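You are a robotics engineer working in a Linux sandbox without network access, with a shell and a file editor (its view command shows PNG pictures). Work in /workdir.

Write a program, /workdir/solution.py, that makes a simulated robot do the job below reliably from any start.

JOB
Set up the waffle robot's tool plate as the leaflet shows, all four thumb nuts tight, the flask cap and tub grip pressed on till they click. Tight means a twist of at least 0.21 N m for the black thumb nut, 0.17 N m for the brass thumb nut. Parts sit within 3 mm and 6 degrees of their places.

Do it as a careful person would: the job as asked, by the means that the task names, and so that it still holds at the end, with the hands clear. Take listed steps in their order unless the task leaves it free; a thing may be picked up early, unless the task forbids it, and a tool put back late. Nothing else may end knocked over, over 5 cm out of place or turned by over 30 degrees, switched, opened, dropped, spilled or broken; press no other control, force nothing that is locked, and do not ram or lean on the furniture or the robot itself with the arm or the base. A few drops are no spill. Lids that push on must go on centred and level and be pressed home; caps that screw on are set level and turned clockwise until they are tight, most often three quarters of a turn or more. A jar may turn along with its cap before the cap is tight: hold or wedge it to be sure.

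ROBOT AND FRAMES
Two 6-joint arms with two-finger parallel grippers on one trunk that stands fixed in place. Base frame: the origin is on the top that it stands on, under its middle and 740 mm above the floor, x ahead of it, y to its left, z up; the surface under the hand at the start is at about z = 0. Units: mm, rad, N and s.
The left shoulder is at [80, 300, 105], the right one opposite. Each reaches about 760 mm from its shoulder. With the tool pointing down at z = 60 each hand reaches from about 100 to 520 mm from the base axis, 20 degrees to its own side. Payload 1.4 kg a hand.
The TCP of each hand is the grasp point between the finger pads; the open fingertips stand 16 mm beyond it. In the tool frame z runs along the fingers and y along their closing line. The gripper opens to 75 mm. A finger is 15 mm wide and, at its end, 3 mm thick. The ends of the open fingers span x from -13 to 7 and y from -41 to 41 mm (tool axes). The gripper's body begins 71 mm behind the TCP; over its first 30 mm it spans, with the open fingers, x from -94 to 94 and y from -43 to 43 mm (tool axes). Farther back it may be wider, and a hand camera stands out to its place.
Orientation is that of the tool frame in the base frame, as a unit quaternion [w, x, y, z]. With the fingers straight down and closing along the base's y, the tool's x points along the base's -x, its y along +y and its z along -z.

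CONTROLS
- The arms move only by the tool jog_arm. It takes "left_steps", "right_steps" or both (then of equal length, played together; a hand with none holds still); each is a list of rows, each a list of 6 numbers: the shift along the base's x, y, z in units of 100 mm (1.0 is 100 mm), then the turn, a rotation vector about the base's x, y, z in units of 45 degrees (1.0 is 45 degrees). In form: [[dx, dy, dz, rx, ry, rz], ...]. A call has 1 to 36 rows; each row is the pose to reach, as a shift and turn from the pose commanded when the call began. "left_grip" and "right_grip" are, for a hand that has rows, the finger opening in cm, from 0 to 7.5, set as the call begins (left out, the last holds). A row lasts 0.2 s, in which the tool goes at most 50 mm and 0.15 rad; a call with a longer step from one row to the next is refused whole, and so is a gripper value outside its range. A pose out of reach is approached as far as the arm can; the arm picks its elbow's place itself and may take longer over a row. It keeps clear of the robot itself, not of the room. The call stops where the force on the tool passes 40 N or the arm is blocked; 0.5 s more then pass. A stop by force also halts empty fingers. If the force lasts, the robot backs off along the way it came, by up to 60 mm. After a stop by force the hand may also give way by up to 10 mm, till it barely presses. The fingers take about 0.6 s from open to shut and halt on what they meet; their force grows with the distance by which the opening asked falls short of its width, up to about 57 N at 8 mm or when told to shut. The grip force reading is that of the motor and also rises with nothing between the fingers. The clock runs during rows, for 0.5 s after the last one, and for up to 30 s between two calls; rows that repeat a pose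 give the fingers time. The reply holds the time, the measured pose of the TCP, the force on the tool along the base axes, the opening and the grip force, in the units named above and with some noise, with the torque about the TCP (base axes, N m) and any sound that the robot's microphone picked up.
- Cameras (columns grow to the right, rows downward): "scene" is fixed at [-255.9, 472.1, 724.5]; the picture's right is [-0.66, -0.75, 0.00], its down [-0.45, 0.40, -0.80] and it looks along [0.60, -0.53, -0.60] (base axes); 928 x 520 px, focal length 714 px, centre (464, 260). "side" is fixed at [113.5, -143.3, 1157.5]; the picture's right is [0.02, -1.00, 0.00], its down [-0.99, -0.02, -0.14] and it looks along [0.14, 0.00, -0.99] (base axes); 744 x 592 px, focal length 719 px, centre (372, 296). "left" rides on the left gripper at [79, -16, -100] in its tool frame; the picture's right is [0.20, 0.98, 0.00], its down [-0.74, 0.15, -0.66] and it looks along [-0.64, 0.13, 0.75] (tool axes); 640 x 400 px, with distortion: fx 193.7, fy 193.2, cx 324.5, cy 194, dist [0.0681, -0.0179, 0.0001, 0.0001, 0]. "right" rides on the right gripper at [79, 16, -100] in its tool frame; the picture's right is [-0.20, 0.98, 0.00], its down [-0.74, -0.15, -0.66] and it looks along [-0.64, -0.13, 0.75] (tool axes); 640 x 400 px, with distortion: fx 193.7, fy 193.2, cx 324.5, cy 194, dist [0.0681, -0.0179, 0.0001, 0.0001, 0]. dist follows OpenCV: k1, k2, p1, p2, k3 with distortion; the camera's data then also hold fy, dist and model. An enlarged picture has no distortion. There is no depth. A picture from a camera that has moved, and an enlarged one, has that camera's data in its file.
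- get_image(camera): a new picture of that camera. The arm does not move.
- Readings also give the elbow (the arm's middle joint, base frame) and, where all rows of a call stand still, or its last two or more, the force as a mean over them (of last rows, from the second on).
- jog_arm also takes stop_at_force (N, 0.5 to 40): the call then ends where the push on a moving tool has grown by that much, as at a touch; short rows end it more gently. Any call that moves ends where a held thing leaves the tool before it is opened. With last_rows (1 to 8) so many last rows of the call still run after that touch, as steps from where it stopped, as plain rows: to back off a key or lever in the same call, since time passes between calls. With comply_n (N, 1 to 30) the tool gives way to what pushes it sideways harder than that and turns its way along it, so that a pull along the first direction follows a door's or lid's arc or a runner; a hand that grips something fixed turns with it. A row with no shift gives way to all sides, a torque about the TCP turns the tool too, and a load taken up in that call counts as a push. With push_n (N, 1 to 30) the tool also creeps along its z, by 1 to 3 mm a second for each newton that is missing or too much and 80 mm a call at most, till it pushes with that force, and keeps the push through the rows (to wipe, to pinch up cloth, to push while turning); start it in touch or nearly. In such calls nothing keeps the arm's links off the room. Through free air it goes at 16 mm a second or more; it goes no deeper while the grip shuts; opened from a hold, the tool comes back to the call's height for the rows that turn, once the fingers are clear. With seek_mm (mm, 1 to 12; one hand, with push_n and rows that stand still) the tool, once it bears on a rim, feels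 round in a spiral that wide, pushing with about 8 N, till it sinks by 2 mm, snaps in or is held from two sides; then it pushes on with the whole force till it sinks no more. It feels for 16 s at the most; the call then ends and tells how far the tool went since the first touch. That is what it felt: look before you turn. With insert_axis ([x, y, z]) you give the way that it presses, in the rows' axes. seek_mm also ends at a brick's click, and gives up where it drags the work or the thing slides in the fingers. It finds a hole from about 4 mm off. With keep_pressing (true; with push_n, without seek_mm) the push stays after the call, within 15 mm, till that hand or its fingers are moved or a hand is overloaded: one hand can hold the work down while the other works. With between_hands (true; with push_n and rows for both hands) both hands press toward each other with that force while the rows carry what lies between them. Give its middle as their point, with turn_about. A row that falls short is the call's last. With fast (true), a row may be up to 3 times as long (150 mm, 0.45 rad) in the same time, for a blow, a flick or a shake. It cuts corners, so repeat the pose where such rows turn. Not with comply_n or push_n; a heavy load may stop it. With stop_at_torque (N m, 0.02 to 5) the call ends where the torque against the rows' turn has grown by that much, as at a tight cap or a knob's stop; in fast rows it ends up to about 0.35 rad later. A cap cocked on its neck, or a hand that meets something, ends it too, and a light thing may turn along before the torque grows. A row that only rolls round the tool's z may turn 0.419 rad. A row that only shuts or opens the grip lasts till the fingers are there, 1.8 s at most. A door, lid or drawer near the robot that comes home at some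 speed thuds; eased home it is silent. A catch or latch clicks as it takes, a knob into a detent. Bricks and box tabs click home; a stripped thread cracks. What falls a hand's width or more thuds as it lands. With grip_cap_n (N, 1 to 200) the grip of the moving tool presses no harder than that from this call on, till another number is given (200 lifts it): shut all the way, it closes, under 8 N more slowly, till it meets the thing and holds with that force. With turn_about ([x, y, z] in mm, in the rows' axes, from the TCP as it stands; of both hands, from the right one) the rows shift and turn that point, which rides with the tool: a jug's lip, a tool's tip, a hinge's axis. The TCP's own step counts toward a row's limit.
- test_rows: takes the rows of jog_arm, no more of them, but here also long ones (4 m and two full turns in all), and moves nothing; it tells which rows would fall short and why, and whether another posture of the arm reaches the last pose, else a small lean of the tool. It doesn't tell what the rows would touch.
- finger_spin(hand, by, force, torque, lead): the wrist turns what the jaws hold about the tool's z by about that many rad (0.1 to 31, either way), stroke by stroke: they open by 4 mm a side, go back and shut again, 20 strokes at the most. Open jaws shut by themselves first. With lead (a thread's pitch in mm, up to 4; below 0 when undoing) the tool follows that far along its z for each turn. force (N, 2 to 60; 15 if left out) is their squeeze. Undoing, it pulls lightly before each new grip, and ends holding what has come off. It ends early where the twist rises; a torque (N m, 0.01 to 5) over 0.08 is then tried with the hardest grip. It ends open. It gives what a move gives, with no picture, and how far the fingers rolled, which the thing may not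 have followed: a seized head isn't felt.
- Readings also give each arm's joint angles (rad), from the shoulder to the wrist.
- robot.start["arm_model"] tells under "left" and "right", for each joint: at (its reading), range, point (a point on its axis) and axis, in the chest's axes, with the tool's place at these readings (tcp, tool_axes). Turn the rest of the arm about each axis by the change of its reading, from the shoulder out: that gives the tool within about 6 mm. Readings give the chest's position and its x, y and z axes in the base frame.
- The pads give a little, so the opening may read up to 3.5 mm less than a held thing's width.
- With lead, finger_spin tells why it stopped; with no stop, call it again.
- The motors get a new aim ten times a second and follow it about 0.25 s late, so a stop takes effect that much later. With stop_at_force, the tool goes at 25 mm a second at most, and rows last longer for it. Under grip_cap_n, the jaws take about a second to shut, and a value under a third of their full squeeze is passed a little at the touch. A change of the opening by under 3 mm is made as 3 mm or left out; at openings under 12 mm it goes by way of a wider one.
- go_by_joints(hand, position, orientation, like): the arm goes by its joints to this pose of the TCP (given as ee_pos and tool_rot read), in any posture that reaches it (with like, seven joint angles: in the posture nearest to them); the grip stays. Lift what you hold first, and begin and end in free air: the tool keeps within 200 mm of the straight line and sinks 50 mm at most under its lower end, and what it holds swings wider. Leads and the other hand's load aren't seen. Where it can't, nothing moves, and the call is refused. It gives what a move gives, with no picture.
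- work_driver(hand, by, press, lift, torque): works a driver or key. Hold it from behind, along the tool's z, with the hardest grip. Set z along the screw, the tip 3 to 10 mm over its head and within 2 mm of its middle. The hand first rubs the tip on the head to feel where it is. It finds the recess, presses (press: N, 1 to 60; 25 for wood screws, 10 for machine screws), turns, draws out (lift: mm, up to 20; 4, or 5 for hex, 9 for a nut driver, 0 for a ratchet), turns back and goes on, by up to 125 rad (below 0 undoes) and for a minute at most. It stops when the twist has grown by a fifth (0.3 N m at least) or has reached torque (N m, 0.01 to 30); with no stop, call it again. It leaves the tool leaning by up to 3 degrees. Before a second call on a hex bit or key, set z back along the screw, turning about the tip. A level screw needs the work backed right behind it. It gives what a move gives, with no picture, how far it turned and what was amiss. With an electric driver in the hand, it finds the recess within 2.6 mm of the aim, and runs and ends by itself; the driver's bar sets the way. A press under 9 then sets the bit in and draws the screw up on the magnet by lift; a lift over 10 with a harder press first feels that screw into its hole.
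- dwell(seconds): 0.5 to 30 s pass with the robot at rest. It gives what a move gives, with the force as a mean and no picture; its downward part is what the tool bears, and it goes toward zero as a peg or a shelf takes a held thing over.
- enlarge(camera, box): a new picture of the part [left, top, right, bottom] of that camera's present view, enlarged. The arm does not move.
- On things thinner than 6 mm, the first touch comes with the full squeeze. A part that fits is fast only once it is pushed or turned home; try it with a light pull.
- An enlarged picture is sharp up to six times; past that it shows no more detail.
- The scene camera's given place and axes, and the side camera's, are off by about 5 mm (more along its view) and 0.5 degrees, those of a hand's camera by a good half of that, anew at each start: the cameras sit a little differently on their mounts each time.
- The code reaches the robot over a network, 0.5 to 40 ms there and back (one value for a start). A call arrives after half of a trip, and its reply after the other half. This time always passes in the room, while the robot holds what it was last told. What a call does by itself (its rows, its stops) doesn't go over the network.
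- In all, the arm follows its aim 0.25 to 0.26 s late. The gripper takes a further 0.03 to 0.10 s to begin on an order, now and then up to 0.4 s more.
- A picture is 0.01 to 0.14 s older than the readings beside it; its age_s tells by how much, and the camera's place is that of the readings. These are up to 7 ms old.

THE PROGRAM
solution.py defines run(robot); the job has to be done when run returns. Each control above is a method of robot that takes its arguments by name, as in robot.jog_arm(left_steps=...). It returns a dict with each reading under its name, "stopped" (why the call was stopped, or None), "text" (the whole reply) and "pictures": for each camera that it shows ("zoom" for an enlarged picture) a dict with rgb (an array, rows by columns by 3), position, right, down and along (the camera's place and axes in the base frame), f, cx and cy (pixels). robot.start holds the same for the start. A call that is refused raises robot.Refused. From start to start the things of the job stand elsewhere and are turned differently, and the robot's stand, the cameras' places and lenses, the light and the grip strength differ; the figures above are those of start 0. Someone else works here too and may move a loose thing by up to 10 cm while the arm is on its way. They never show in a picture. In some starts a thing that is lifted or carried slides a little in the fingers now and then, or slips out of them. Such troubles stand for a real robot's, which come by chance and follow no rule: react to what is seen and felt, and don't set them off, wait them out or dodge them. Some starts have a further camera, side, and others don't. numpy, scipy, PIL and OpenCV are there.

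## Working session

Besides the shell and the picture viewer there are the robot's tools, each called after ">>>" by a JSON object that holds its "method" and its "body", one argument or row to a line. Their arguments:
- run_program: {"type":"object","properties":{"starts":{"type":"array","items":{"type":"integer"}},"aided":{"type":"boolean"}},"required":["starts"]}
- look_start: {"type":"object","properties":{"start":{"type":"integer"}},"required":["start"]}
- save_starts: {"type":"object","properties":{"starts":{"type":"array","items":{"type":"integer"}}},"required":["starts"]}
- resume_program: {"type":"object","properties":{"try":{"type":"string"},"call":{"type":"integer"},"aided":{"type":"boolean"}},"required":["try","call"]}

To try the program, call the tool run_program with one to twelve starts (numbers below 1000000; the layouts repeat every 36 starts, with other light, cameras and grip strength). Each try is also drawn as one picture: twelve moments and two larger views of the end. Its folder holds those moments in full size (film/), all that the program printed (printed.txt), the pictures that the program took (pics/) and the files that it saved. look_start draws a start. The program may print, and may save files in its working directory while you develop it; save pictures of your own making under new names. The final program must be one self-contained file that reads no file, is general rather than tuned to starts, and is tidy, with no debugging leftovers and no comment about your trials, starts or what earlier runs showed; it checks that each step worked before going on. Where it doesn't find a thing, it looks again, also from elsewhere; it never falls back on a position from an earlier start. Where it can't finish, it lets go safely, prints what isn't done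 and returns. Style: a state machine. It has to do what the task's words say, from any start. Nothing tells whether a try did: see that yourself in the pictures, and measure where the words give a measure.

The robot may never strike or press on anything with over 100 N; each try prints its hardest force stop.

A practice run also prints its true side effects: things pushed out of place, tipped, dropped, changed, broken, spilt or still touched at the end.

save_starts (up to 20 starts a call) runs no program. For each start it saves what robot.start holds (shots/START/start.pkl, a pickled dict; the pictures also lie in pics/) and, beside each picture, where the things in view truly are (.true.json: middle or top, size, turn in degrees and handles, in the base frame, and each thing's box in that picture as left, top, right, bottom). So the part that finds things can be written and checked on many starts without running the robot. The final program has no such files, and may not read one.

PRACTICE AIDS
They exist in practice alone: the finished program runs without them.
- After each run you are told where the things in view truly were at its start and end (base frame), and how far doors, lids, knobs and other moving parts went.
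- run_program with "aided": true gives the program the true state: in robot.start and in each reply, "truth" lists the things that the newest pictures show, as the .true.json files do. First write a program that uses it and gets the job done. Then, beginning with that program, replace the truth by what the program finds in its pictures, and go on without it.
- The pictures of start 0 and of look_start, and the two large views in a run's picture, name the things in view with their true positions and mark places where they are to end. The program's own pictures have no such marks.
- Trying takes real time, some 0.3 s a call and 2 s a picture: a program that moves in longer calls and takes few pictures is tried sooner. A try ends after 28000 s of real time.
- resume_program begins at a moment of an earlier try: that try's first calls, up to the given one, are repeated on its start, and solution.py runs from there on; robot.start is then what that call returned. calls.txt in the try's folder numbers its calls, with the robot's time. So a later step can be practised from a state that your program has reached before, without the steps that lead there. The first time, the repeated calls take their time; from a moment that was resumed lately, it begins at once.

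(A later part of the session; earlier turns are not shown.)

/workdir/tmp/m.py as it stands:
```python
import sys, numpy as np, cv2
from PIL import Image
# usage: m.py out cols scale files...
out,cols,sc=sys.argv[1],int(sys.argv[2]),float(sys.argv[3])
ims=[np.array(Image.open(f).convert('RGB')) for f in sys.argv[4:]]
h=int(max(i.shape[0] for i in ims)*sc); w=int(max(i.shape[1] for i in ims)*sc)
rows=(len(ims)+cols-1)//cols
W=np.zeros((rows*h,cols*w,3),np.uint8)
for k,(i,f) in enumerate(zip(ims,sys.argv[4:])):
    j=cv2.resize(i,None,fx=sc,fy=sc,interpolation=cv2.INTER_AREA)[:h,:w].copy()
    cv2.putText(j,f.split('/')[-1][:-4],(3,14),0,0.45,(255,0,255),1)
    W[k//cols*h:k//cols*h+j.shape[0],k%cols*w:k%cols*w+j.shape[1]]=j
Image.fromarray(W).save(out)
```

```bash
cd /workdir; cat src/e_parts.py; cat src/b_kinematics.py
```

```text
from d_views import *

# ------------------------------------------------------------------------------------- parts

UPRIGHT = np.eye(4)


def lowest(shape, pose):
    return apply(pose, np.vstack(shape.solids))[:, 2].min()


@dataclass
class Pinch:
    """A place where two faces of a part can be taken between the fingers."""
    centre: tuple
    axis: np.ndarray
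    width: float
    depth: float  # how far the fingertips best reach beyond the centre
    cost: float = 0.0


@dataclass(eq=False)
class Kind:
    name: str
    shape: Shape
    colour: str = 'grey'
    core: tuple = ()  # width, length, bottom and top of the plain piece by which it is spotted
    pinches: tuple = ()
    count: int = 1
    folds: int = 1  # how many times it looks the same in a turn; 0 if it is round
    fixed: bool = False
    support: float = 0.5  # the share of its edges that a picture must show
    squeeze: float = 200.0  # the most that the fingers may press on it (N)
    play: float = 0.0  # how far it can shift in its seat
    reversible: bool = False  # it looks much the same turned end for end
    plain: float = 0.75  # the share of its edges that a close picture usually shows at least
    tips: tuple = ((X, 0),)  # the ways it may lie on the table, the usual one first
    tumbles: tuple = ()  # further ways in which it may lie after a fall

    def doubt(self, pose, deviations):
        """The covariance of a twist of such a part. A round one's turn about its axis is left out."""
        root = np.diag(deviations)
        if not self.folds:
            root[3:] -= 0.99 * np.outer(pose[:3, 2], pose[:3, 2]) @ root[3:]
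        return root @ root.T

    @cached_property
    def rests(self):
        tipped = [turn(axis, degrees * DEG) for axis, degrees in self.tips + self.tumbles]
        return [shift(z=-lowest(self.shape, each)) @ each for each in tipped]

    @cached_property
    def symmetries(self):
        count = self.folds or 24
        return np.array([turn(Z, 2 * np.pi * i / count) for i in range(count)])

    @cached_property
    def stances(self):
        """Each of its rests in each of its symmetries."""
        return np.concatenate([rest @ self.symmetries for rest in self.rests])

    def stance_index(self, pose):
        return (self.stances[:, 2, :3] @ pose[2, :3]).argmax()

    def upright(self, pose):
        """The direction that would be straight up if a part at this pose did not lean."""
        return pose[:3, :3] @ self.stances[self.stance_index(pose), 2, :3]

    def levelled(self, pose):
        up = self.upright(pose)
        lean = unit(np.cross(up, Z)) * np.arccos(min(up[2], 1))
        return about(apply(pose, self.shape.middle), np.r_[0, 0, 0, lean]) @ pose

    def reversals(self, pose):
        """The poses in which such a part is turned end for end in the same place."""
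        turned = [pose @ about(Z * np.mean(self.core[2:]), np.r_[0, 0, 0, np.pi * axis])
                  for axis in ((X, Y, Z) if self.folds == 1 else (Y,))]
        overturns = any(rest[2, 2] < -0.9 for rest in self.rests)
        return [each for each in turned if each[2, 2] > -0.7 or overturns]

    def rest_index(self, pose):
        """In which of its ways such a part lies."""
        return next((i for i, rest in enumerate(self.rests) if self.same_side_up(pose, rest)), 0)

    def same_side_up(self, pose, other):
        return ((pose @ self.symmetries)[:, 2, :3] @ other[2, :3]).max() > 0.8

    def mismatch(self, pose, other):
        """How far apart two poses of such a part are: their middles, and their turn."""
        turns = norm(rotvec(pose[:3, :3].T @ (other @ self.symmetries)[:, :3, :3]))
        if not self.folds:
            turns = np.arccos(np.clip(pose[:3, 2] @ other[:3, 2], -1, 1))
        return norm(apply(pose, self.shape.middle) - apply(other, self.shape.middle)), turns.min()

    def evidence(self, edges, support):
        """How much it speaks for such a part if this share of so many edges is seen."""
        return edges * (support - 0.6 * self.plain)

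    def sits(self, pose, goal, height=0.0):
        """Whether such a part is at its goal, or at most so high over it."""
        error = (pose - goal)[:3, 3]
        aligned = self.mismatch(pose, goal)[1] < 4.5 * DEG
        return aligned and norm(error[:2]) < 2.5 and -3 < error[2] < height + 1.8


def tab_pinch(kind):
    return Pinch((0, HOLE_Y[kind] + 11, 6), X, 30, 4)


OVER = ((X, 90), (X, 180))
KINDS = {kind.name: kind for kind in (
    Kind('plate', plate_shape(), 'grey', (350, 200, 0, 12), fixed=True),
    Kind('leaflet', leaflet_shape(), fixed=True),
    Kind('stand', stand_shape(), 'grey', (46, 46, 0, 52), folds=4, fixed=True),
    Kind('cradle', mount_shape('cradle'), 'blue', (58, 130, 0, 16),
         (Pinch((0, -45, 9), X, 58, 6), Pinch((0, -10, 9), X, 58, 6, 1),
          Pinch((0, 40, 9), X, 58, 6, 4), tab_pinch('cradle'))),
    Kind('holder', mount_shape('holder'), 'red', (58, 58, 0, 36),
         (tab_pinch('holder'), Pinch((0, -5, 22), X, 58, 10, 0.5), Pinch((0, 0, 24), Y, 58, 9, 2))),
    Kind('dock', mount_shape('dock'), 'black', (70, 54, 0, 12),
         (tab_pinch('dock'), Pinch((25, 0, 7), Y, 54, 4, 3), Pinch((-25, 0, 7), Y, 54, 4, 3)),
         plain=0.6),
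    Kind('nut', nut_shape(28, 19, 8.7), 'black', (28, 28, 5, 16),
         (Pinch((0, 0, 10.5), X, 28, 7), Pinch((0, 0, 8), X, 28, 4, 3)),
         count=3, folds=0, plain=0.65, tumbles=OVER),
    Kind('body', fork_body_shape(), 'grey', (60, 44, 0, 16),
         (Pinch((0, 0, 13), X, 60, 3.5), Pinch((0, 0, 13), Y, 44, 3.5), Pinch((0, 0, 8), X, 60, 5),
          Pinch((0, 0, 8), Y, 44, 5)), folds=2, play=1, tumbles=((X, 90), (Y, 90))),
    Kind('skewer', skewer_shape(), 'white', (12, 36, 0, 12),
         (Pinch((0, 0, 9.5), X, 12, 2), Pinch((0, 9, 9.5), X, 12, 2),
          Pinch((0, -9, 9.5), X, 12, 2, 0.5), Pinch((0, 0, 7), X, 12, 4),
          Pinch((0, 0, 11), Y, 36, 2, 4)), count=2, play=1),
    Kind('clamp', clamp_shape(), 'grey', (60, 36, 0, 16),
         (Pinch((0, 0, 9), X, 60, 6), Pinch((0, 0, 9), Y, 36, 6)), folds=2, play=1,
         tumbles=(*OVER, (Y, 90))),
    Kind('brass', nut_shape(24, 18, 6.6), 'yellow', (24, 24, 5, 16),
         (Pinch((0, 0, 10.5), X, 24, 7), Pinch((0, 0, 8), X, 24, 4, 3)), folds=0, tumbles=OVER),
    Kind('tub', tub_shape(), 'white', (50, 122, 0, 36),
         (Pinch((0, 10, 30), X, 50, 12), Pinch((0, 47, 26), X, 50, 10),
          Pinch((0, -30, 30), X, 50, 12, 2), Pinch((0, 48, 28), Y, 26, 6, 4)),
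         support=0.45, plain=0.6, play=1),
    Kind('flask', flask_shape(), 'white', (46, 46, 14, 26), (Pinch((0, 0, 68), X, 21, 12),),
         folds=0, support=0.45, plain=0.65, play=1.3, tumbles=((X, 101),)),
    Kind('grip', grip_shape(), 'grey', (32, 22, 0, 27),
         (Pinch((0, 0, 13.5), X, 32, 8), Pinch((0, 0, 13.5), X, 32, 2, 1),
          Pinch((0, 0, 13.5), Y, 22, 8), Pinch((0, 0, 13.5), Z, 27, 6, 1)),
         folds=2, reversible=True, plain=0.7, play=1, tips=((X, 90), (X, 0)), tumbles=((X, 180), (Y, 90))),
    Kind('cap', cap_shape(), 'yellow', (29, 29, 0, 18),
         (Pinch((0, 0, 10), X, 29, 7), Pinch((0, 0, 7), X, 29, 5, 3)), folds=0, play=1.3, tumbles=OVER),
    Kind('brush', brush_shape(), 'green', (30, 30, 48, 72),
         (Pinch((0, 0, 61), X, 30, 9), Pinch((0, 0, 56), X, 30, 6, 3)), folds=0, tumbles=((X, 88), (X, 180))),
    Kind('pull', pull_shape(), 'corded', (51, 37, 0, 32),
         (Pinch((0, 0, 18), Y, 37, 11), Pinch((0, 0, 18), X, 51, 11), Pinch((0, 0, 24), Y, 37, 9, 3),
          Pinch((0, 0, 24), X, 51, 9, 3), Pinch((0, 0, 16), Z, 31.5, 9, 1)),
         folds=2, support=0.45, plain=0.7, tumbles=(*OVER, (Y, 90))),
)}
OPEN_FINGERS = Kind('fingers', open_fingers_shape(), fixed=True, support=0.6)


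@dataclass(eq=False)
class Step:
    """One part's place in the leaflet."""
    label: str
    part: str
    base: str  # the part that it sits on
    seat: tuple  # where it ends, in that part's frame
    travel: float  # how far above its seat it first meets anything
    bearing: float = 0.0  # how far above its seat it comes to rest by its own weight
    lead: float = 0.0  # the pitch of a nut's thread
    twist: float = 0.0  # at which a nut is tight (N m)
    clicks: bool = False
    jiggle: float = 0.0  # how far it is worked to and fro along its y, to get it off a low rim
    pins: tuple = ()  # the fitted parts that cannot leave their places once it is done


def leaflet_steps():
    names = {'cradle': 'tub cradle', 'holder': 'flask holder', 'dock': 'fork dock'}
    for part, name in names.items():
        seat = (STUD_X[part], STUD_Y - HOLE_Y[part], PLATE_TOP)
        yield Step(name, part, 'plate', seat, 22, pins=(part,))
    for part, name in names.items():
        seat = (STUD_X[part], STUD_Y, 22)
        yield Step(f'black nut of the {name}', 'nut', 'plate', seat, 12, 7, 1.25, 0.21, pins=('nut',))
    yield Step('fork body', 'body', 'dock', (0, 0, 4), 8)
    yield Step('left skewer', 'skewer', 'body', (-19, 0, 10), 6, jiggle=1.8)
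    yield Step('right skewer', 'skewer', 'body', (19, 0, 10), 6, jiggle=1.8)
    yield Step('fork clamp', 'clamp', 'body', (0, 0, 19.5), 25.5, pins=('skewer',))
    yield Step('brass nut', 'brass', 'body', (0, 0, 35.5), 9.5, 5.5, 1.0, 0.17, pins=('clamp', 'brass'))
    yield Step('batter tub', 'tub', 'cradle', (0, 0, 4), 12)
    yield Step('flask', 'flask', 'holder', (0, 0, 4), 32)
    yield Step('tub grip', 'grip', 'tub', (0, 50, 36), 10, 4, clicks=True)
    yield Step('flask cap', 'cap', 'flask', (0, 0, 79.5), 12.5, 3.5, clicks=True)
    yield Step('oil brush', 'brush', 'plate', (*TUBE, 16), 48)
    yield Step('pull block', 'pull', 'plate', (*PULL_PINS, PLATE_TOP), 14)


STEPS = list(leaflet_steps())
from a_geometry import *

# -------------------------------------------------------------------------------- kinematics
# The joints are counted as yaw, shoulder, elbow, pitch, swing and roll. With all at zero the
# upper arm stands upright, the forearm points ahead and the fingers point down.

SIDES = {'left': 1, 'right': -1}
FINGERS_DOWN = np.diag([-1.0, 1.0, -1.0, 1.0])
JOINT_AXES = np.array([Z, Y, Y, Y, X, Z])
UPPER_ARM, FOREARM, WRIST, TCP = 264.0, (245.0, 0.0, 60.0), 74.0, (-44.0, 0.0, -166.3)
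LINKS = np.array([(0, 0, 0), (20, 0, 0), (0, 0, UPPER_ARM), FOREARM, (0, 0, -WRIST), (0, 0, 0)])
JOINT_LOW = np.array([-2.58, -1.536, -1.536, -3.107, -1.536, -2.059])
JOINT_HIGH = np.array([2.58, 2.059, 1.483, -0.035, 1.536, 2.059])
FLANGE = shift(*TCP) @ FINGERS_DOWN


def shoulder(hand):
    return np.array([60.0, 300.0 * SIDES[hand], 105.0])


def posture(hand, degrees):
    """Joint readings from those of the right arm, in degrees."""
    return np.array(degrees) * DEG * (1 if hand == 'right' else np.array([-1, 1, 1, 1, -1, -1]))


def link_frames(hand, joints):
    """The frames of the six links and of the tool."""
    frames = [shift(*shoulder(hand))]
    for axis, link, angle in zip(JOINT_AXES, LINKS, joints):
        frames.append(frames[-1] @ frame(rot(axis * angle), link))
    return frames[1:] + [frames[-1] @ FLANGE]


def tool_pose(hand, joints):
    return link_frames(hand, joints)[-1]


def solve_joints(hand, poses, offsets=0.0):
    """The joint readings for one or many tool poses, and how far they keep from their limits."""
    links = poses @ inv(FLANGE)
    x, y, z = np.moveaxis(links[..., :3, 3] - shoulder(hand), -1, 0)
    yaw = np.arctan2(y, x)
    cos, sin = np.cos(yaw)[..., None], np.sin(yaw)[..., None]
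    ahead = cos * links[..., 0, :3] + sin * links[..., 1, :3]
    aside = cos * links[..., 1, :3] - sin * links[..., 0, :3]
    swing = np.arcsin(np.clip(-aside[..., 2], -1, 1))
    roll = np.arctan2(aside[..., 0], aside[..., 1])
    pitch = np.arctan2(ahead[..., 2], links[..., 2, 2])
    out = np.hypot(x, y) - LINKS[1, 0] + WRIST * np.sin(pitch)
    up = z + WRIST * np.cos(pitch)
    forearm = norm(FOREARM)
    cosine = (out ** 2 + up ** 2 - UPPER_ARM ** 2 - forearm ** 2) / (2 * UPPER_ARM * forearm)
    bend = np.arccos(np.clip(cosine, -1, 1))
    lean = np.arctan2(out, up) - np.arctan2(forearm * np.sin(bend),
                                            UPPER_ARM + forearm * np.cos(bend))
    elbow = bend - np.arctan2(FOREARM[0], FOREARM[2])
    joints = np.stack([yaw, lean, elbow, pitch - lean - elbow, swing, roll], -1) - offsets
    spare = np.minimum(joints - JOINT_LOW, JOINT_HIGH - joints).min(-1)
    return joints, np.minimum(spare, (bend - 20 * DEG) / 3)


def gravity_torques(frames):
    """Roughly what the arm's own weight asks of each joint (N m)."""
    masses = ((1.2, (0, 0, 132)), (1.0, (120, 0, 50)), (0.4, (0, 0, 0)), (0.4, (0, 0, 0)),
              (0.7, (-10, 0, -70)))
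    torques, weight, moment = np.zeros(6), 0.0, np.zeros(3)
    for joint in range(5, 0, -1):
        mass, centre = masses[joint - 1]
        weight += mass
        moment += mass * apply(frames[joint], centre)
        arm = moment - weight * frames[joint][:3, 3]
        axis = frames[joint][:3, :3] @ JOINT_AXES[joint]
        torques[joint] = 9.81e-3 * (axis[1] * arm[0] - axis[0] * arm[1])
    return torques


def read_pose(reply, hand):
    rotation = Rotation.from_quat(np.roll(reply[hand + '_tool_rot'], -1)).as_matrix()
    return frame(rotation, reply[hand + '_ee_pos'])


def camera_mount(hand):
    """The hand camera's frame (right, down, along) in the tool frame."""
    side = SIDES[hand]
    along = unit(np.array([-0.6428, 0.1333 * side, 0.7543]))
    down = unit(np.cross(along, (0.203 * side, 0.9792, 0)))
    return frame(np.c_[np.cross(down, along), down, along], (78.7, -16.3 * side, -99.7))
```

View /workdir/tmp/a.png

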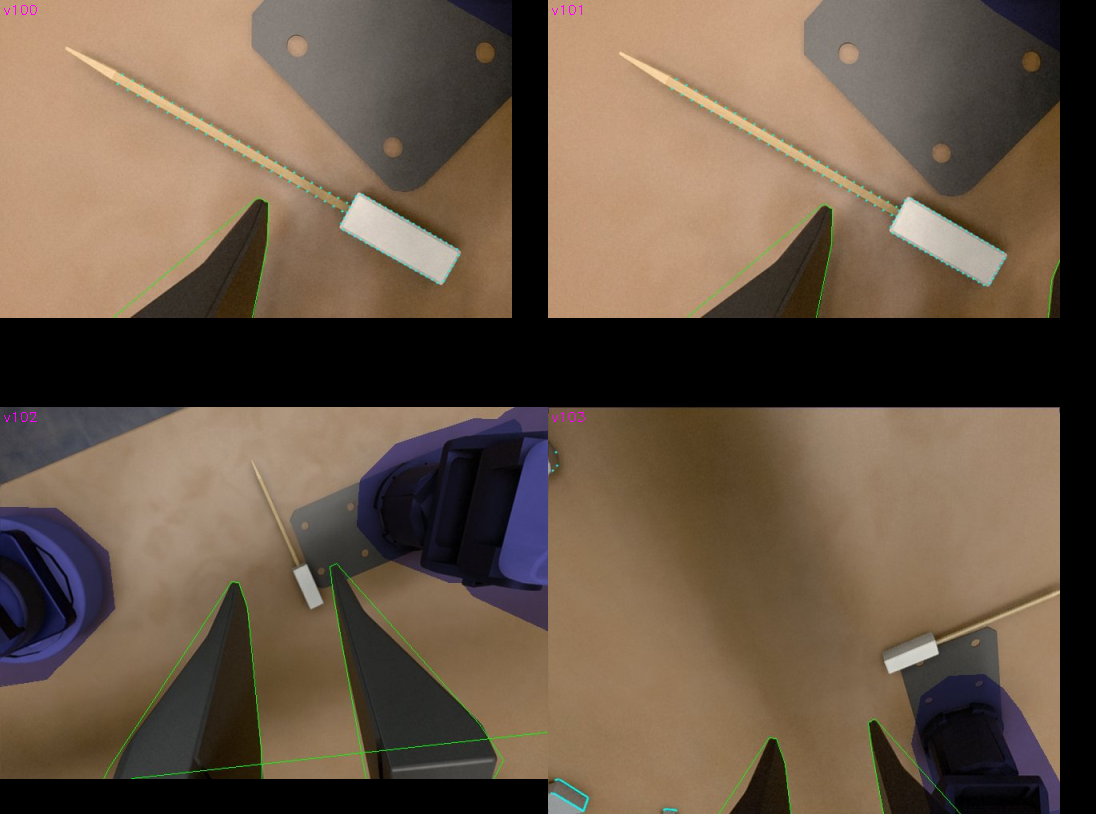

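```bash
cd /workdir; cat src/g_finder.py; tmp/lg.sh 058_start149 200 | awk '$1<=199' | grep view | head -50
```

```text
from f_world2 import *

# ------------------------------------------------------------------------------------ finder

CELL = 2.0
AREA_X, AREA_Y = np.arange(-20, 740, CELL), np.arange(-900, 900, CELL)
AREA = grid(AREA_X, AREA_Y, [0]).reshape(len(AREA_X), len(AREA_Y), 3).astype(np.float32)


def ramp(values, low, high):
    return np.clip((values - low) / (high - low), 0, 1)


def colour_maps(view):
    """How much each pixel has each of the parts' colours, judged against the table's brown."""
    small = cv2.resize(view.smooth(1.2), None, fx=0.5, fy=0.5, interpolation=cv2.INTER_AREA)
    logs = np.log(small / np.float32(SHADES) + 4)
    tones = np.dstack([logs[..., 1], logs[..., 0] - logs[..., 1], logs[..., 1] - logs[..., 2]])
    spots = AREA[20:300:4, ::4].reshape(-1, 3)
    samples = view.lookup(tones, view.project(spots[view.shows(spots)])[0])
    brown = samples[(samples[:, 0] > 3.7) & (abs(samples[:, 1:] - 0.35) < 0.27).all(1)]
    if len(brown) < 30:
        return None
    light, warm, yellow = np.moveaxis(tones - np.median(brown, 0), -1, 0)
    red = ramp(warm, 0.15, 0.4) * ramp(warm - yellow, 0.3, 0.6)
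    blue = ramp(yellow + warm, -0.75, -1.0) * ramp(light, -1.6, -1.3)
    neutral = ramp(warm + yellow, -0.2, -0.38) * (1 - blue) * ramp(yellow, 0.05, -0.05)
    dark = ramp(light, -0.6, -1.0) * (1 - blue) * ramp(yellow, 0.8, 0.5)
    black = np.maximum(dark, neutral * ramp(light, 0.0, -0.3))
    return {'red': red, 'blue': blue, 'black': black * (1 - red), 'corded': np.maximum(black, red),
            'grey': np.maximum(neutral, dark) * (1 - red), 'white': neutral * ramp(light, -0.5, -0.2),
            'brown': ramp(abs(warm) + abs(yellow), 0.4, 0.25) * ramp(light, -1.2, -0.9),
            'green': ramp(warm, -0.4, -0.7) * ramp(yellow, -0.2, 0.0),
            'yellow': ramp(yellow, 0.25, 0.6) * ramp(warm, -0.5, -0.3) * ramp(warm, 0.6, 0.4)}


def explained(world, view):
    """Where the picture shows the robot or a body that is already known."""
    mask = view.blocked.copy()
    things = [(shape, view.pose @ place) for shape, place in view.screens]
    things += [(body.kind.shape, world.pose(body)) for body in world.found()]
    for shape, pose in things:
        for corners in shape.solids[1 if shape is KINDS['plate'].shape else 0:]:
            view.fill(mask, apply(pose, corners))
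    return cv2.dilate(mask, np.ones((5, 5), np.uint8))


def table_map(view, image, height):
    """An image as it lies on the level plane at a height; 0.5 where it tells nothing."""
    axes = view.pose[:3, :3].T
    ratio = image.shape[1] / view.size[0]
    lens = np.array([[view.focal, 0, view.centre[0]], [0, view.focal, view.centre[1]], [0, 0, 1]])
    plane = np.c_[CELL * Y, CELL * X, np.array([AREA_X[0], AREA_Y[0], height]) - view.eye]
    homography = np.diag([ratio, ratio, 1]) @ lens @ axes @ plane
    flat = cv2.warpPerspective(image, homography, AREA.shape[1::-1], borderValue=0.5,
                               flags=cv2.INTER_LINEAR | cv2.WARP_INVERSE_MAP)
    depth = homography[2] @ np.array([0, 0, 1]) + np.add.outer(
        homography[2, 1] * np.arange(len(AREA_X)), homography[2, 0] * np.arange(len(AREA_Y)))
    return np.where(depth > 20, flat, np.float32(0.5))


def spot(view, paint, kind, rest):
    """Poses at which a patch of the kind's colour has the outline of its core, with scores."""
    width, length, bottom, top = kind.core
    middle = apply(rest, (0, 0, (bottom + top) / 2))
    width, length, height = abs(rest[:3, :3]) @ (width, length, top - bottom)
    patch = np.minimum(*(table_map(view, paint, middle[2] + side * (height / 2 - 1))
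                         for side in (1, -1)))
    is_round = not kind.folds and abs(rest[2, 2]) > 0.9
    corner = width / 2 - 2.5 if is_round else 2.0
    spacing = (width + length) / 12
    inner = rounded_outline(width - 5, length - 5, corner, spacing)[0]
    outer = rounded_outline(width + 8, length + 8, corner + 6.5, spacing)[0]
    probes = np.r_[inner, inner[::2] / 2, outer]
    inside = len(probes) - len(outer)
    weights = np.r_[np.full(inside, 0.5 / inside), np.full(len(outer), -0.5 / len(outer))]
    window = max(1, int(min(width, length) / CELL * 0.6))
    margin = int(np.hypot(width, length) / 2 / CELL) + 5
    stride = 3 if width > 200 else 1
    dense = cv2.blur(patch, (window, window)) > 0.68
    dense &= cv2.blur(patch, (2 * margin, 2 * margin)) < 0.93
    cells = np.argwhere(dense[::stride, ::stride]) * stride
    if not len(cells):
        return []
    patch = np.pad(patch, margin, constant_values=0.5)
    index = (cells + margin) @ (patch.shape[1], 1)
    quarters = 2 if abs(width - length) > 3 else 1
    yaws = [0.0] if is_round else np.pi / 2 * quarters * midpoints(int(quarters * margin / 1.6))
    scores = np.array([patch.ravel()[index[:, None] + (apply(turn(Z, yaw), probes)[:, :2] / CELL)
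                       .round().astype(int) @ (patch.shape[1], 1)] @ weights + 0.5 for yaw in yaws])
    best, found = scores.max(0), []
    while len(found) < 4 + kind.count and best.max() > 0.7:
        i = best.argmax()
        place = shift(*AREA[tuple(cells[i])]) @ turn(Z, yaws[scores[:, i].argmax()])
        alike = 4 if not kind.folds else kind.folds if abs(rest[2, 2]) > 0.9 else 1
        for quarter in range(0, max(4 // alike, 1), quarters):
            found_pose = place @ turn(Z, quarter * np.pi / 2) @ shift(-middle[0], -middle[1]) @ rest
            yield best[i], found_pose
        found.append(i)
        best[norm(cells - cells[i]) * CELL < min(max(width, length) / 2, 40)] = 0


@dataclass
class Sighting:
    kind: Kind
    seen: np.ndarray  # its pose in the camera's frame
    support: float
    patch: float
    shown: float  # the share of its edges that lie in the open
    evidence: float

    @property
    def merit(self):
        return self.support + self.patch + 0.3 * self.shown + 2 * (0.25 - self.kind.support)


def try_pose(world, view, kind, pose, deviations, patch=0.85):
    """Fits a kind of part near a pose."""
    others = [(body.kind.shape, world.pose(body)) for body in world.found()]
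    cov = kind.doubt(pose, deviations) + world.table_doubt(view, pose[:3, 3])
    for _ in range(2):
        edges = visible_edges(view, kind.shape, pose, others)
        if len(edges) < 20:
            return None
        middle = apply(pose, kind.shape.middle)
        fit = refine(view, edges, middle, cov, search(view, edges, middle, cov), (2.0, 1.4, 1.0))
        pose, cov = fit.motion @ pose, cov / 25
        if fit.support < kind.support - 0.1:
            return None
    shown = len(edges) / len(kind.shape.edges(apply(inv(pose), view.eye))[0])
    return Sighting(kind, inv(view.pose) @ pose, fit.support, patch, shown,
                    kind.evidence(len(edges), fit.support))


def right_way_round(world, view, body):
    """A part's pose, turned end for end if a picture shows its marks better that way."""
    kind, pose = body.kind, body.local
    poses = [each for each in (pose, *kind.reversals(pose))
             if abs(lowest(kind.shape, each) - lowest(kind.shape, pose)) < 2.5]
    body.local = None
    fits = [try_pose(world, view, kind, each, spread(0.7, 0.3, 0.3, 1)) for each in poses]
    body.local = pose
    supports = np.array([fit.support if fit else 0.0 for fit in fits])
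    supports -= [0.1 * (not body.fell and not kind.same_side_up(each, pose)) for each in poses]
    best = supports.argmax()
    better = (supports[best] > supports[0] + 0.03 > 0.03 and fits[best].shown > 0.92 * fits[0].shown
              and fits[best].evidence > fits[0].evidence)
    return poses[best] if better else pose


def on_table(view, brown, kind, pose):
    """Whether the table's brown, or what is known to stand on it, surrounds a part."""
    width, length = kind.core[:2]
    ring = apply(pose, kind.shape.middle * (1, 1, 0)) * (1, 1, 0) + rounded_outline(
        *[np.hypot(width, length) + 30] * 2, np.hypot(width, length) / 2 + 15, 8)[0]
    pixels = view.project(ring)[0]
    return np.where(view.within(pixels), view.lookup(brown, pixels), 0.5).mean() > 0.5


def sightings(world, view, kinds):
    """What a picture shows of these kinds of part, the most convincing first."""
    colours = colour_maps(view)
    if colours is None:
        return []
    known = cv2.resize(explained(world, view), colours['red'].shape[::-1],
                       interpolation=cv2.INTER_NEAREST)
    brown = np.where(known, 0.6, colours['brown'])
    for plate in world.named('plate'):
        if plate.local is not None:
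            top = np.zeros_like(view.blocked)
            view.fill(top, apply(plate.local, plate.kind.shape.solids[0]))
            brown = np.maximum(brown, cv2.resize(top, brown.shape[::-1]))
    found = []
    for kind in kinds:
        paint = np.where(known, 0.5, colours[kind.colour]).astype(np.float32)
        size = spread(12, 0.3, 0.1, 3) if kind.name == 'plate' else spread(2, 0.3, 0.3, 5)
        found += [try_pose(world, view, kind, pose, size, patch) for rest in kind.rests[:len(kind.tips)]
                  for patch, pose in spot(view, paint, kind, rest) if on_table(view, brown, kind, pose)]
    return sorted(filter(None, found), key=lambda sighting: -sighting.merit)


def overlapping(world, kind, pose):
    """The known bodies whose room a part at this pose would take up."""
    width, length, bottom, top = kind.core
    across = np.linspace(-0.4, 0.4, 5)
    points = apply(pose, grid(across * width, across * length, [(bottom + top) / 2]))
    points[:, 2] = lowest(kind.shape, pose) + 3
    backs = {body: inv(world.pose(body)) for body in world.found()}
    return [body for body, back in backs.items() if body.kind.shape.hides(
        apply(back, points), apply(back, pose[:3, 3] + 5000 * Z), 0).mean() > 0.18]


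def enter(world, view, sighting):
    """Adds a sighted part to the world if the filter can square it with the picture."""
    kind, pose = sighting.kind, view.pose @ sighting.seen
    body = next(body for body in world.missing() if body.kind is kind)
    height = 0.1 if kind.core else 4
    world.put(body, world.settled(kind, pose), spread(30, height, height / 2, 5))
    body.merit, body.sure = sighting.merit, False
    if world.measure(view, body, pose @ inv(body.local)) < kind.support:
        body.local = None
    return body


def find_plate_and_leaflet(world, view):
    (plate,), (leaflet,) = world.named('plate'), world.named('leaflet')
    if plate.local is None:
        for sighting in sightings(world, view, [plate.kind]):
            if plate.local is None and sighting.support > 0.8 and sighting.shown > 0.35:
                enter(world, view, sighting).sure = True
    if plate.local is not None and leaflet.local is None:
        sighting = try_pose(world, view, leaflet.kind, plate.local @ shift(-25, 262), spread(30, 1, 0.2, 4))
        if sighting and sighting.support > 0.85 and sighting.shown > 0.28:
            enter(world, view, sighting).sure = True


def scan(world, view, bar):
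    """Refines the known bodies with a picture, adds new ones and replaces mistaken ones."""
    world.observe(view)
    for body in world.found():
        if body.misses >= 2 and not body.hand and not body.fitted:
            world.forget(body)
    judged = []
    for _ in range(3):
        count = len(world.missing())
        find_plate_and_leaflet(world, view)
        doubtful = {body: body.local for body in world.found() if not body.sure and body not in judged}
        for body in doubtful:
            body.local = None
        kinds = {body.kind: None for body in world.missing() if body.kind.name not in ('plate', 'leaflet')}
        found = sightings(world, view, kinds)
        for body, pose in doubtful.items():
            body.local = pose
        for sighting in found:
            if sighting.merit > bar and sighting.shown > 0.7:
                judged += judge(world, view, sighting, judged)
        if len(world.missing()) >= count:
            break


def judge(world, view, sighting, judged):
    """Lets a sighting bear out a body, replace doubtful ones or add one. Tells which it is now."""
    kind = sighting.kind
    pose = world.settled(kind, view.pose @ sighting.seen)
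    rivals = overlapping(world, kind, pose)
    for body in rivals:
        if body.kind is kind and body not in judged and kind.mismatch(pose, body.local)[1] < 15 * DEG:
            body.merit, body.sure = max(body.merit, sighting.merit), body.sure or sighting.shown > 0.9
            return [body]
    if any(body.sure or body in judged or body.merit > sighting.merit + 0.1 for body in rivals):
        return []
    others = [body for body in world.named(kind.name) if body.local is not None and body not in rivals]
    if len(others) == kind.count:
        weakest = min(others, key=lambda body: body.merit + 9 * (body.sure or body in judged))
        if weakest.sure or weakest in judged or weakest.merit > sighting.merit:
            return []
        rivals.append(weakest)
    for body in rivals:
        body.local = None
    body = enter(world, view, sighting)
    return [body] if body.local is not None else []
12 view 1 scene  
22 view 2 side plate 0.95 cradle 0.99 tub 0.90 body 0.99 pull 0.77 brush 0.92 flask 0.92 skewer 0.96 nut 0.96 
28 view 3 left dock 0.88 holder 0.92 plate 0.74 grip 0.72 skewer 0.82 nut 0.86 clamp 0.76 nut 0.88 nut 0.90 body 0.94 
34 view 4 left holder 0.95 body 0.95 skewer 0.84 skewer 0.97 clamp 0.85 
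40 view 5 left clamp 0.81 skewer 0.99 
48 view 6 left holder 0.94 dock 0.91 clamp 0.84 plate 0.78 grip 0.85 skewer 0.93 body 0.95 nut 0.75 nut 0.77 brass 0.89 flask 0.78 skewer 0.91 stand 0.99 
55 view 7 right holder 0.98 plate 0.93 dock 0.96 skewer 0.92 grip 0.75 nut 0.94 nut 0.93 nut 0.87 brass 0.83 
61 view 8 right plate 0.83 cradle 0.97 pull 0.93 stand 0.98 grip 0.76 nut 0.91 nut 0.93 brass 0.89 flask 0.83 
67 view 9 right cradle 0.98 tub 0.73 stand 0.99 pull 0.79 brush 0.92 plate 0.89 flask 0.81 
75 view 10 right holder 0.97 plate 0.82 pull 0.75 stand 0.98 tub 0.72 cradle 0.97 brush 0.94 skewer 0.73 grip 0.81 nut 0.77 nut 0.77 brass 0.90 clamp 0.89 
84 view 11 left plate 0.79 holder 0.97 cradle 0.81 tub 0.44 dock 0.90 grip 0.73 skewer 0.89 nut 0.80 nut 0.91 brass 0.86 clamp 0.88 
92 view 12 left clamp 0.85 skewer 0.68 
98 view 13 left  
104 view 14 left body 0.91 skewer 0.97 
110 view 15 left holder 0.98 plate 0.89 body 0.92 dock 0.86 stand 0.92 grip 0.67 skewer 0.91 skewer 0.93 nut 0.81 nut 0.89 brass 0.86 nut 0.93 brush 0.92 clamp 0.81 
116 view 16 left plate 0.85 dock 0.79 holder 0.87 nut 0.81 brass 0.88 nut 0.86 pull 0.79 cradle 0.92 
122 view 17 left body 0.87 dock 0.85 skewer 0.79 clamp 0.80 
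130 view 18 left holder 0.96 stand 0.96 plate 0.88 clamp 0.92 grip 0.83 skewer 0.96 pull 0.77 nut 0.72 nut 0.74 brass 0.86 flask 0.80 brush 0.87 
136 view 19 left body 0.88 clamp 0.81 skewer 0.81 
145 view 20 right dock 0.96 holder 0.97 body 0.89 plate 0.89 skewer 0.83 skewer 0.87 grip 0.79 nut 0.86 nut 0.75 clamp 0.97 brass 0.79 
153 view 21 right stand 0.98 pull 0.79 brush 0.92 flask 0.72 brass 0.96 
159 view 22 right tub 0.75 brush 0.92 stand 0.97 flask 0.90 
165 view 23 right cradle 0.98 tub 0.97 plate 0.81 
171 view 24 right plate 0.91 dock 0.93 holder 0.97 body 0.93 grip 0.81 skewer 0.91 nut 0.94 nut 0.95 cradle 0.99 skewer 0.91 clamp 0.99 
177 view 25 right dock 0.93 body 0.93 plate 0.82 skewer 0.88 skewer 0.92 holder 0.96 clamp 0.92 grip 0.78 nut 0.91 nut 0.75 
183 view 26 right cradle 0.98 plate 0.83 pull 0.73 tub 0.80 brush 0.94 stand 0.96 
191 view 27 right holder 0.98 stand 0.99 plate 0.91 clamp 0.94 pull 0.68 skewer 0.74 grip 0.73 flask 0.85 nut 0.88 nut 0.97 brass 0.94 
197 view 28 right cradle 0.97 tub 0.88 stand 0.98 plate 0.85 brush 0.93 flask 0.70 brass 0.90 pull 0.74 
```

```bash
cd /workdir; cat src/f_world2.py; cat src/g_hunt.py; cat dev/load.py
```

```text
from f_world import *

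# ----------------------------------------------------------------------------------- terrain

FINGER_PROFILE = np.array([(15.8, -6, 2.7), (0, -20, 5.5), (-12, -30, 7.6), (-24, -40, 12.5),
                           (-33, -50, 16), (-54, -60, 25)])  # z, back edge, thickness


def finger_points():
    """Points on a finger whose pad is at y = 0."""
    levels = np.r_[np.arange(15.8, -13, -4.0), np.arange(-18, -55, -6.0)]
    back, thick = (np.interp(-levels, -FINGER_PROFILE[:, 0], FINGER_PROFILE[:, i]) for i in (1, 2))
    points = [(x, y, z) for z, rear, out in zip(levels, back, thick)
              for x, y in ((6, 0), (6, out), (-4, out), ((rear - 4) / 2, out), (rear, out / 2), (rear, 0))]
    return np.array(points + [(1, 0, 15.8), (1, 2.7, 15.8)])


FINGER_POINTS = finger_points()
BODY_POINTS = np.vstack([
    grid(np.linspace(-93, 8, 7), np.linspace(-48, 48, 7), [-62]),
    grid([-93], np.linspace(-42, 42, 7), [-49]), grid([-72], np.linspace(-42, 42, 7), [-44]),
    grid([25, 45, 65], [-20, 0, 20], [-100]), grid([76, 92], np.linspace(-32, 32, 5), [-95]),
    grid([104], np.linspace(-32, 32, 5), [-115]),
    [(-44 + r * np.cos(a), r * np.sin(a), z) for a in np.arange(16) * np.pi / 8
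     for r, z in ((45, -100), (95, -140))]])


def fingers_at(opening):
    points = FINGER_POINTS + Y * opening / 2
    return np.r_[points, points * (1, -1, 1)]


def outline_points(shape):
    """Points on a shape that stand for it when its way is checked."""
    return np.vstack([shape.creases[::4, :3], shape.flanks[::2, :3], shape.wires[::2, :3], *shape.solids])


class Terrain:
    """The height of everything on the table, widened by a narrow and by a broad margin."""
    CORNER, SIZE = np.array([-400.0, -1000.0]), (1300, 2000)

    def __init__(self, things, room=True):
        self.things = things
        heights = np.zeros(self.SIZE, np.float32)
        if room:
            heights[int(770 - self.CORNER[0]):] = 600
            for x, y, radius, height in ((0, 0, 58, 75), (-25, 0, 45, 600), (60, 300, 52, 190),
                                         (60, -300, 52, 190)):
                cv2.circle(heights, self._cells(np.array([x, y]))[::-1].tolist(), radius, height, -1)
            for side in (1, -1):
                (x0, y0), (x1, y1) = self._cells(np.array([(15, 300 * side - 105), (105, 300 * side + 105)]))
                np.maximum(heights[x0:x1, y0:y1], 14, out=heights[x0:x1, y0:y1])
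        for shape, pose in things:
            for corners, planes in zip(shape.solids, shape.planes):
                self._add(heights, apply(pose, corners), planes @ inv(pose))
        self.bare = heights
        self.narrow, self.broad = (
            cv2.dilate(heights, cv2.getStructuringElement(cv2.MORPH_ELLIPSE, (size, size)))
            for size in (5, 19))

    def including(self, body):
        return Terrain([*self.things, (body.kind.shape, body.local)])

    @classmethod
    def _cells(cls, points):
        cells = (points[..., :2] + (0.5 - cls.CORNER).astype(np.float32)).astype(np.int32)
        return np.clip(cells, 0, np.array(cls.SIZE, np.int32) - 1)

    def _add(self, heights, corners, planes):
        cells = self._cells(corners)
        low, high = cells.min(0), cells.max(0) + 1
        inside = np.zeros(high - low, np.uint8)
        cv2.fillConvexPoly(inside, cv2.convexHull(cells[:, ::-1] - low[::-1]), 1)
        x, y = (np.arange(a, b) + offset for a, b, offset in zip(low, high, self.CORNER))
        top = np.full(inside.shape, corners[:, 2].max())
        for a, b, c, d in planes[planes[:, 2] > 0.3]:
            top = np.minimum(top, -(a * x[:, None] + b * y + d) / c)
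        patch = heights[low[0]:high[0], low[1]:high[1]]
        np.maximum(patch, top * inside, out=patch, casting='unsafe')

    @classmethod
    def under(cls, heights, poses, points):
        """Points that ride with each of the poses: their own heights and those beneath them."""
        placed = (np.c_[points, np.ones(len(points))].astype(np.float32)
                  @ np.swapaxes(poses[..., :3, :], -1, -2).astype(np.float32))
        cells = cls._cells(placed)
        return placed[..., 2], heights[cells[..., 0], cells[..., 1]]

    @classmethod
    def gap(cls, heights, poses, points):
        return np.subtract(*cls.under(heights, poses, points)).min(-1)

    def admits(self, tools, openings):
        """Whether the hand can come straight down to these poses."""
        free = self.gap(self.broad, tools, BODY_POINTS) > 4
        for opening in np.unique(openings):
            chosen = free & (openings == opening)
            free[chosen] = self.gap(self.narrow, tools[chosen], fingers_at(opening)) > 1.1
        return free


def tallest(bodies):
    return max((np.vstack(body.kind.shape.solids)[:, 2].max() for body in bodies), default=0.0)


def terrain_of(world, but=()):
    return Terrain([(body.kind.shape, body.local) for body in world.found()
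                    if not body.hand and body not in but])
from g_finder import *

# -------------------------------------------------------------------------------------- hunt

PLACES = grid(np.arange(0, 750, 50), np.arange(-900, 901, 50), [0])


def unexplained(world, view):
    """A copy of a view without the edges of the robot's hand and of the known bodies."""
    rest = copy.copy(view)
    rest.blocked, rest.cache = view.blocked.copy(), {}
    for body in world.found():
        edges = world.shown_edges(view, body)
        ends = edges[:, None, :3] + edges[:, None, 3:] * body.kind.shape.spacing * np.array([[-0.6], [0.6]])
        cv2.polylines(rest.blocked, list(view.project(ends)[0].round().astype(np.int32)), False, 1, 4)
    for shape, place in view.screens:
        view.fill(rest.blocked, apply(view.pose @ place, shape.solids[0]))
    return rest


@dataclass
class Guess:
    """Where a part may be."""
    pose: np.ndarray
    support: float
    evidence: float  # grows with the number of its edges that are seen
    certain: bool  # several views show it plainly


class Hunt:
    """The search for a part that has fallen or was moved, and may lie any way and on anything."""

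    def __init__(self, world, body, likely=()):
        self.world, self.body, self.kind, self.poses = world, body, body.kind, list(likely)
        self.terrain, self.views = terrain_of(world), []

    def sweep(self, view, places, count=10):
        """Poses round the places at which the part's edges and colour agree best with a picture."""
        kind, found = self.kind, []
        colours = colour_maps(view)
        paint = cv2.blur(colours[kind.colour], (5, 5)) if colours else np.zeros((1, 1))
        blur = max(2.0, kind.shape.radius / 22)
        yaws = 2 * np.pi * midpoints(int(2.1 * kind.shape.radius / blur))
        across = 50 * (midpoints(int(26 / blur)) - 0.5)
        for place in places[view.within(view.project(places)[0], -30)]:
            spots = place * (1, 1, 0) + grid(across, across, [0])
            tops = np.c_[spots[:, :2], self.terrain.under(self.terrain.bare, UPRIGHT, spots)[1]]
            spots[:, 2] = self.world.floor(spots)
            spots = np.r_[spots, tops[(tops[:, 2] > spots[:, 2] + 2) & (tops[:, 2] < 125)]]
            for rest in kind.rests:
                core = apply(rest, Z * np.mean(kind.core[2:]))
                pixels = view.project(spots + core * Z)[0]
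                tints = view.lookup(paint, pixels) * view.within(pixels)
                folds = kind.folds or len(yaws) if abs(rest[2, 2]) > 0.9 else 1
                for yaw in yaws[:-(-len(yaws) // folds)]:
                    pose = shift(*place) @ turn(Z, yaw) @ shift(*-core[:2]) @ rest
                    edges = moved(np.hstack(kind.shape.edges(apply(inv(pose), view.eye))), pose)
                    edges = edges[::max(1, len(edges) // 70)]
                    pixels = view.project(edges[:, :3] + (spots - place)[:, None])[0]
                    scores = view.agreement(pixels, edge_normals(view, edges)[1], blur * view.scale_at(place))
                    scores += 0.2 * tints
                    found.append((scores.max(), shift(*spots[scores.argmax()] - place) @ pose))
        best = []
        for _, pose in sorted(found, key=lambda each: -each[0])[:20 * count]:
            gaps = [kind.mismatch(pose, other) for other in best]
            if len(best) < count and all(far > 4 * blur or angle > 25 * DEG for far, angle in gaps):
                best.append(pose)
        return best

    def weigh(self, pose):
        """Fits the part to all views at once."""
        kind, seen = self.kind, {}
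        others = [(body.kind.shape, self.world.pose(body)) for body in self.world.found()]
        cov = kind.doubt(pose, spread(2.5, 4, 6, 4))
        for view in self.views[::-1] * 3:
            edges, middle = visible_edges(view, kind.shape, pose, others), apply(pose, kind.shape.middle)
            if len(edges) > max(20, 0.4 * len(kind.shape.edges(apply(inv(pose), view.eye))[0])):
                fit = refine(view, edges, middle, cov, search(view, edges, middle, cov), (2.0, 1.4, 1.0))
                pose, seen[view] = fit.motion @ pose, (fit.support, len(edges))
                cov = np.linalg.solve(np.eye(6) + cov @ fit.information / 30, cov)
                cov += kind.doubt(pose, spread(0.4, 0.4, 0.3, 0.3))
        if not seen:
            return Guess(pose, 0.0, 0.0, False)
        supports, counts = np.array(list(seen.values())).T
        points = outline_points(kind.shape)
        placed = apply(pose, points)
        sunk = np.percentile(self.world.floor(placed) - placed[:, 2], 97)
        afloat = self.terrain.gap(self.terrain.narrow, pose, points)
        supports -= 0.05 * max(max(sunk, afloat) - (2 if len(seen) > 1 else 6), 0)
        overturned = self.body.lead is not None and not kind.same_side_up(pose, self.body.lead)
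        evidence = kind.evidence(counts, supports - 0.1 * (overturned and not self.body.fell)).sum()
        leaning = kind.upright(pose)[2] < np.cos(8 * DEG)
        certain = len(seen) > 1 and supports.mean() > kind.plain + 0.08 * leaning
        return Guess(pose, supports.mean(), evidence, certain)

    def add(self, view, places):
        """Takes in another view. Gives the guess that the views bear out best, if there is one."""
        self.views.append(unexplained(self.world, view))
        self.poses += self.sweep(self.views[-1], places)
        self.poses += [view.pose @ each.seen for each in sightings(self.world, view, [self.kind])[:3]]
        guesses = sorted(map(self.weigh, self.poses), key=lambda guess: -guess.evidence)[:4]
        guesses += [self.weigh(pose) for guess in guesses for pose in self.kind.reversals(guess.pose)]
        guesses = [guess for guess in guesses if guess.support > self.kind.plain - 0.12]
        self.poses += [guess.pose for guess in guesses]
        return max(guesses, key=lambda guess: guess.evidence, default=None)

    def enter(self, view, pose):
        """Puts the body into the world at a pose that the views bear out."""
        world, body = self.world, self.body
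        level = world.settled(self.kind, pose)
        distance, angle = self.kind.mismatch(pose, level)
        if distance < 2.5 and angle < 3 * DEG:
            world.put(body, level, spread(2, 0.5, 0.5, 2))
        else:
            world.put(body, pose, spread(2, 2, 2, 2))
        world.measure(view, body)
        body.sure = body.hunted = True
import sys,glob
sys.path[:0]=['/workdir/src','/workdir/dev']
from hooks import *
def load(p):
    u=U(open(glob.glob('/workdir/runs/'+p+'*')[0],'rb'));u.robot=None
    J=u.load()[0];J.done={next(x for x in STEPS if x.label==s.label):b for s,b in J.done.items()}
    return J
def show(J,names=None):
    P=inv(J.world.named('plate')[0].local)
    for b in J.world.found():
        if (b.fitted or b.hand) and not names or names and b.kind.name in names:
            T=P@J.world.pose(b);print('  %-7s'%b.kind.name,f(T[:3,3]),f(rotvec(T)/DEG))
from data import draw
def pics(run):
    out=[]
    for j in sorted(glob.glob('/workdir/runs/%s/pics/*_zoom.json'%run)):
        d=json.load(open(j));d['file']=j[:-4]+'png';out.append(d)
    return out
def last_view(J,run,hand=None):
    hand=hand or J.hand;p=(read_pose(J.rig.reply,hand)@camera_mount(hand))[:3,3]
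    d=min(pics(run),key=lambda d:norm(np.array(d['position'])-p))
    d['rgb']=np.array(Image.open(d['file']).convert('RGB'))
    return J.rig._view(hand,d),d['file']
def overlay(v,items,sc=2,gamma=0.7,rad=10):
    im=(255*(v.rgb/255.)**gamma).astype(np.uint8)
    im=cv2.resize(im,None,fx=sc,fy=sc,interpolation=cv2.INTER_CUBIC)
    for P,c in items:
        u,z=v.project(P)
        for p in u[(z>10)&v.within(u)]: cv2.circle(im,tuple(int(round(x*16)) for x in (p+.5)*sc-.5),rad,c,-1,cv2.LINE_AA,4)
    return im
def onplane(v,T,px,axis,value):
    "back-project pixel to the plane local[axis]=value"
    e=apply(inv(T),v.eye);d=T[:3,:3].T@v.pose[:3,:3]@np.r_[(np.array(px)-v.centre)/v.focal,1]
    return e+d*(value-e[axis])/d[axis]
```

```bash
cd /workdir; python3 tmp/m.py tmp/a.png 2 0.7 runs/058_start149/v001.jpg runs/058_start149/v002.jpg runs/058_start149/v016.jpg runs/058_start149/v024.jpg runs/058_start149/v025.jpg runs/058_start149/v027.jpg; ls runs/058_start149 | head -30; ls runs/058_start149/pics | head
```

```text
calls.txt
film
film.png
log.txt
pics
printed.txt
s0197_choose.pkl
s0224_choose.pkl
s0232_search.pkl
s0246_choose.pkl
s0274_choose.pkl
s0301_choose.pkl
s0325_choose.pkl
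s0363_choose.pkl
s0385_choose.pkl
s0425_choose.pkl
s0449_choose.pkl
s0492_choose.pkl
s0518_choose.pkl
s0541_choose.pkl
s0566_choose.pkl
s0595_choose.pkl
s0618_choose.pkl
s0653_choose.pkl
s0677_choose.pkl
s0703_choose.pkl
s0724_choose.pkl
s0746_choose.pkl
s0768_press.pkl
s0775_choose.pkl
000_left.json
000_left.png
000_right.json
000_right.png
000_scene.json
000_scene.png
000_side.json
000_side.png
004_scene.json
004_scene.png
```

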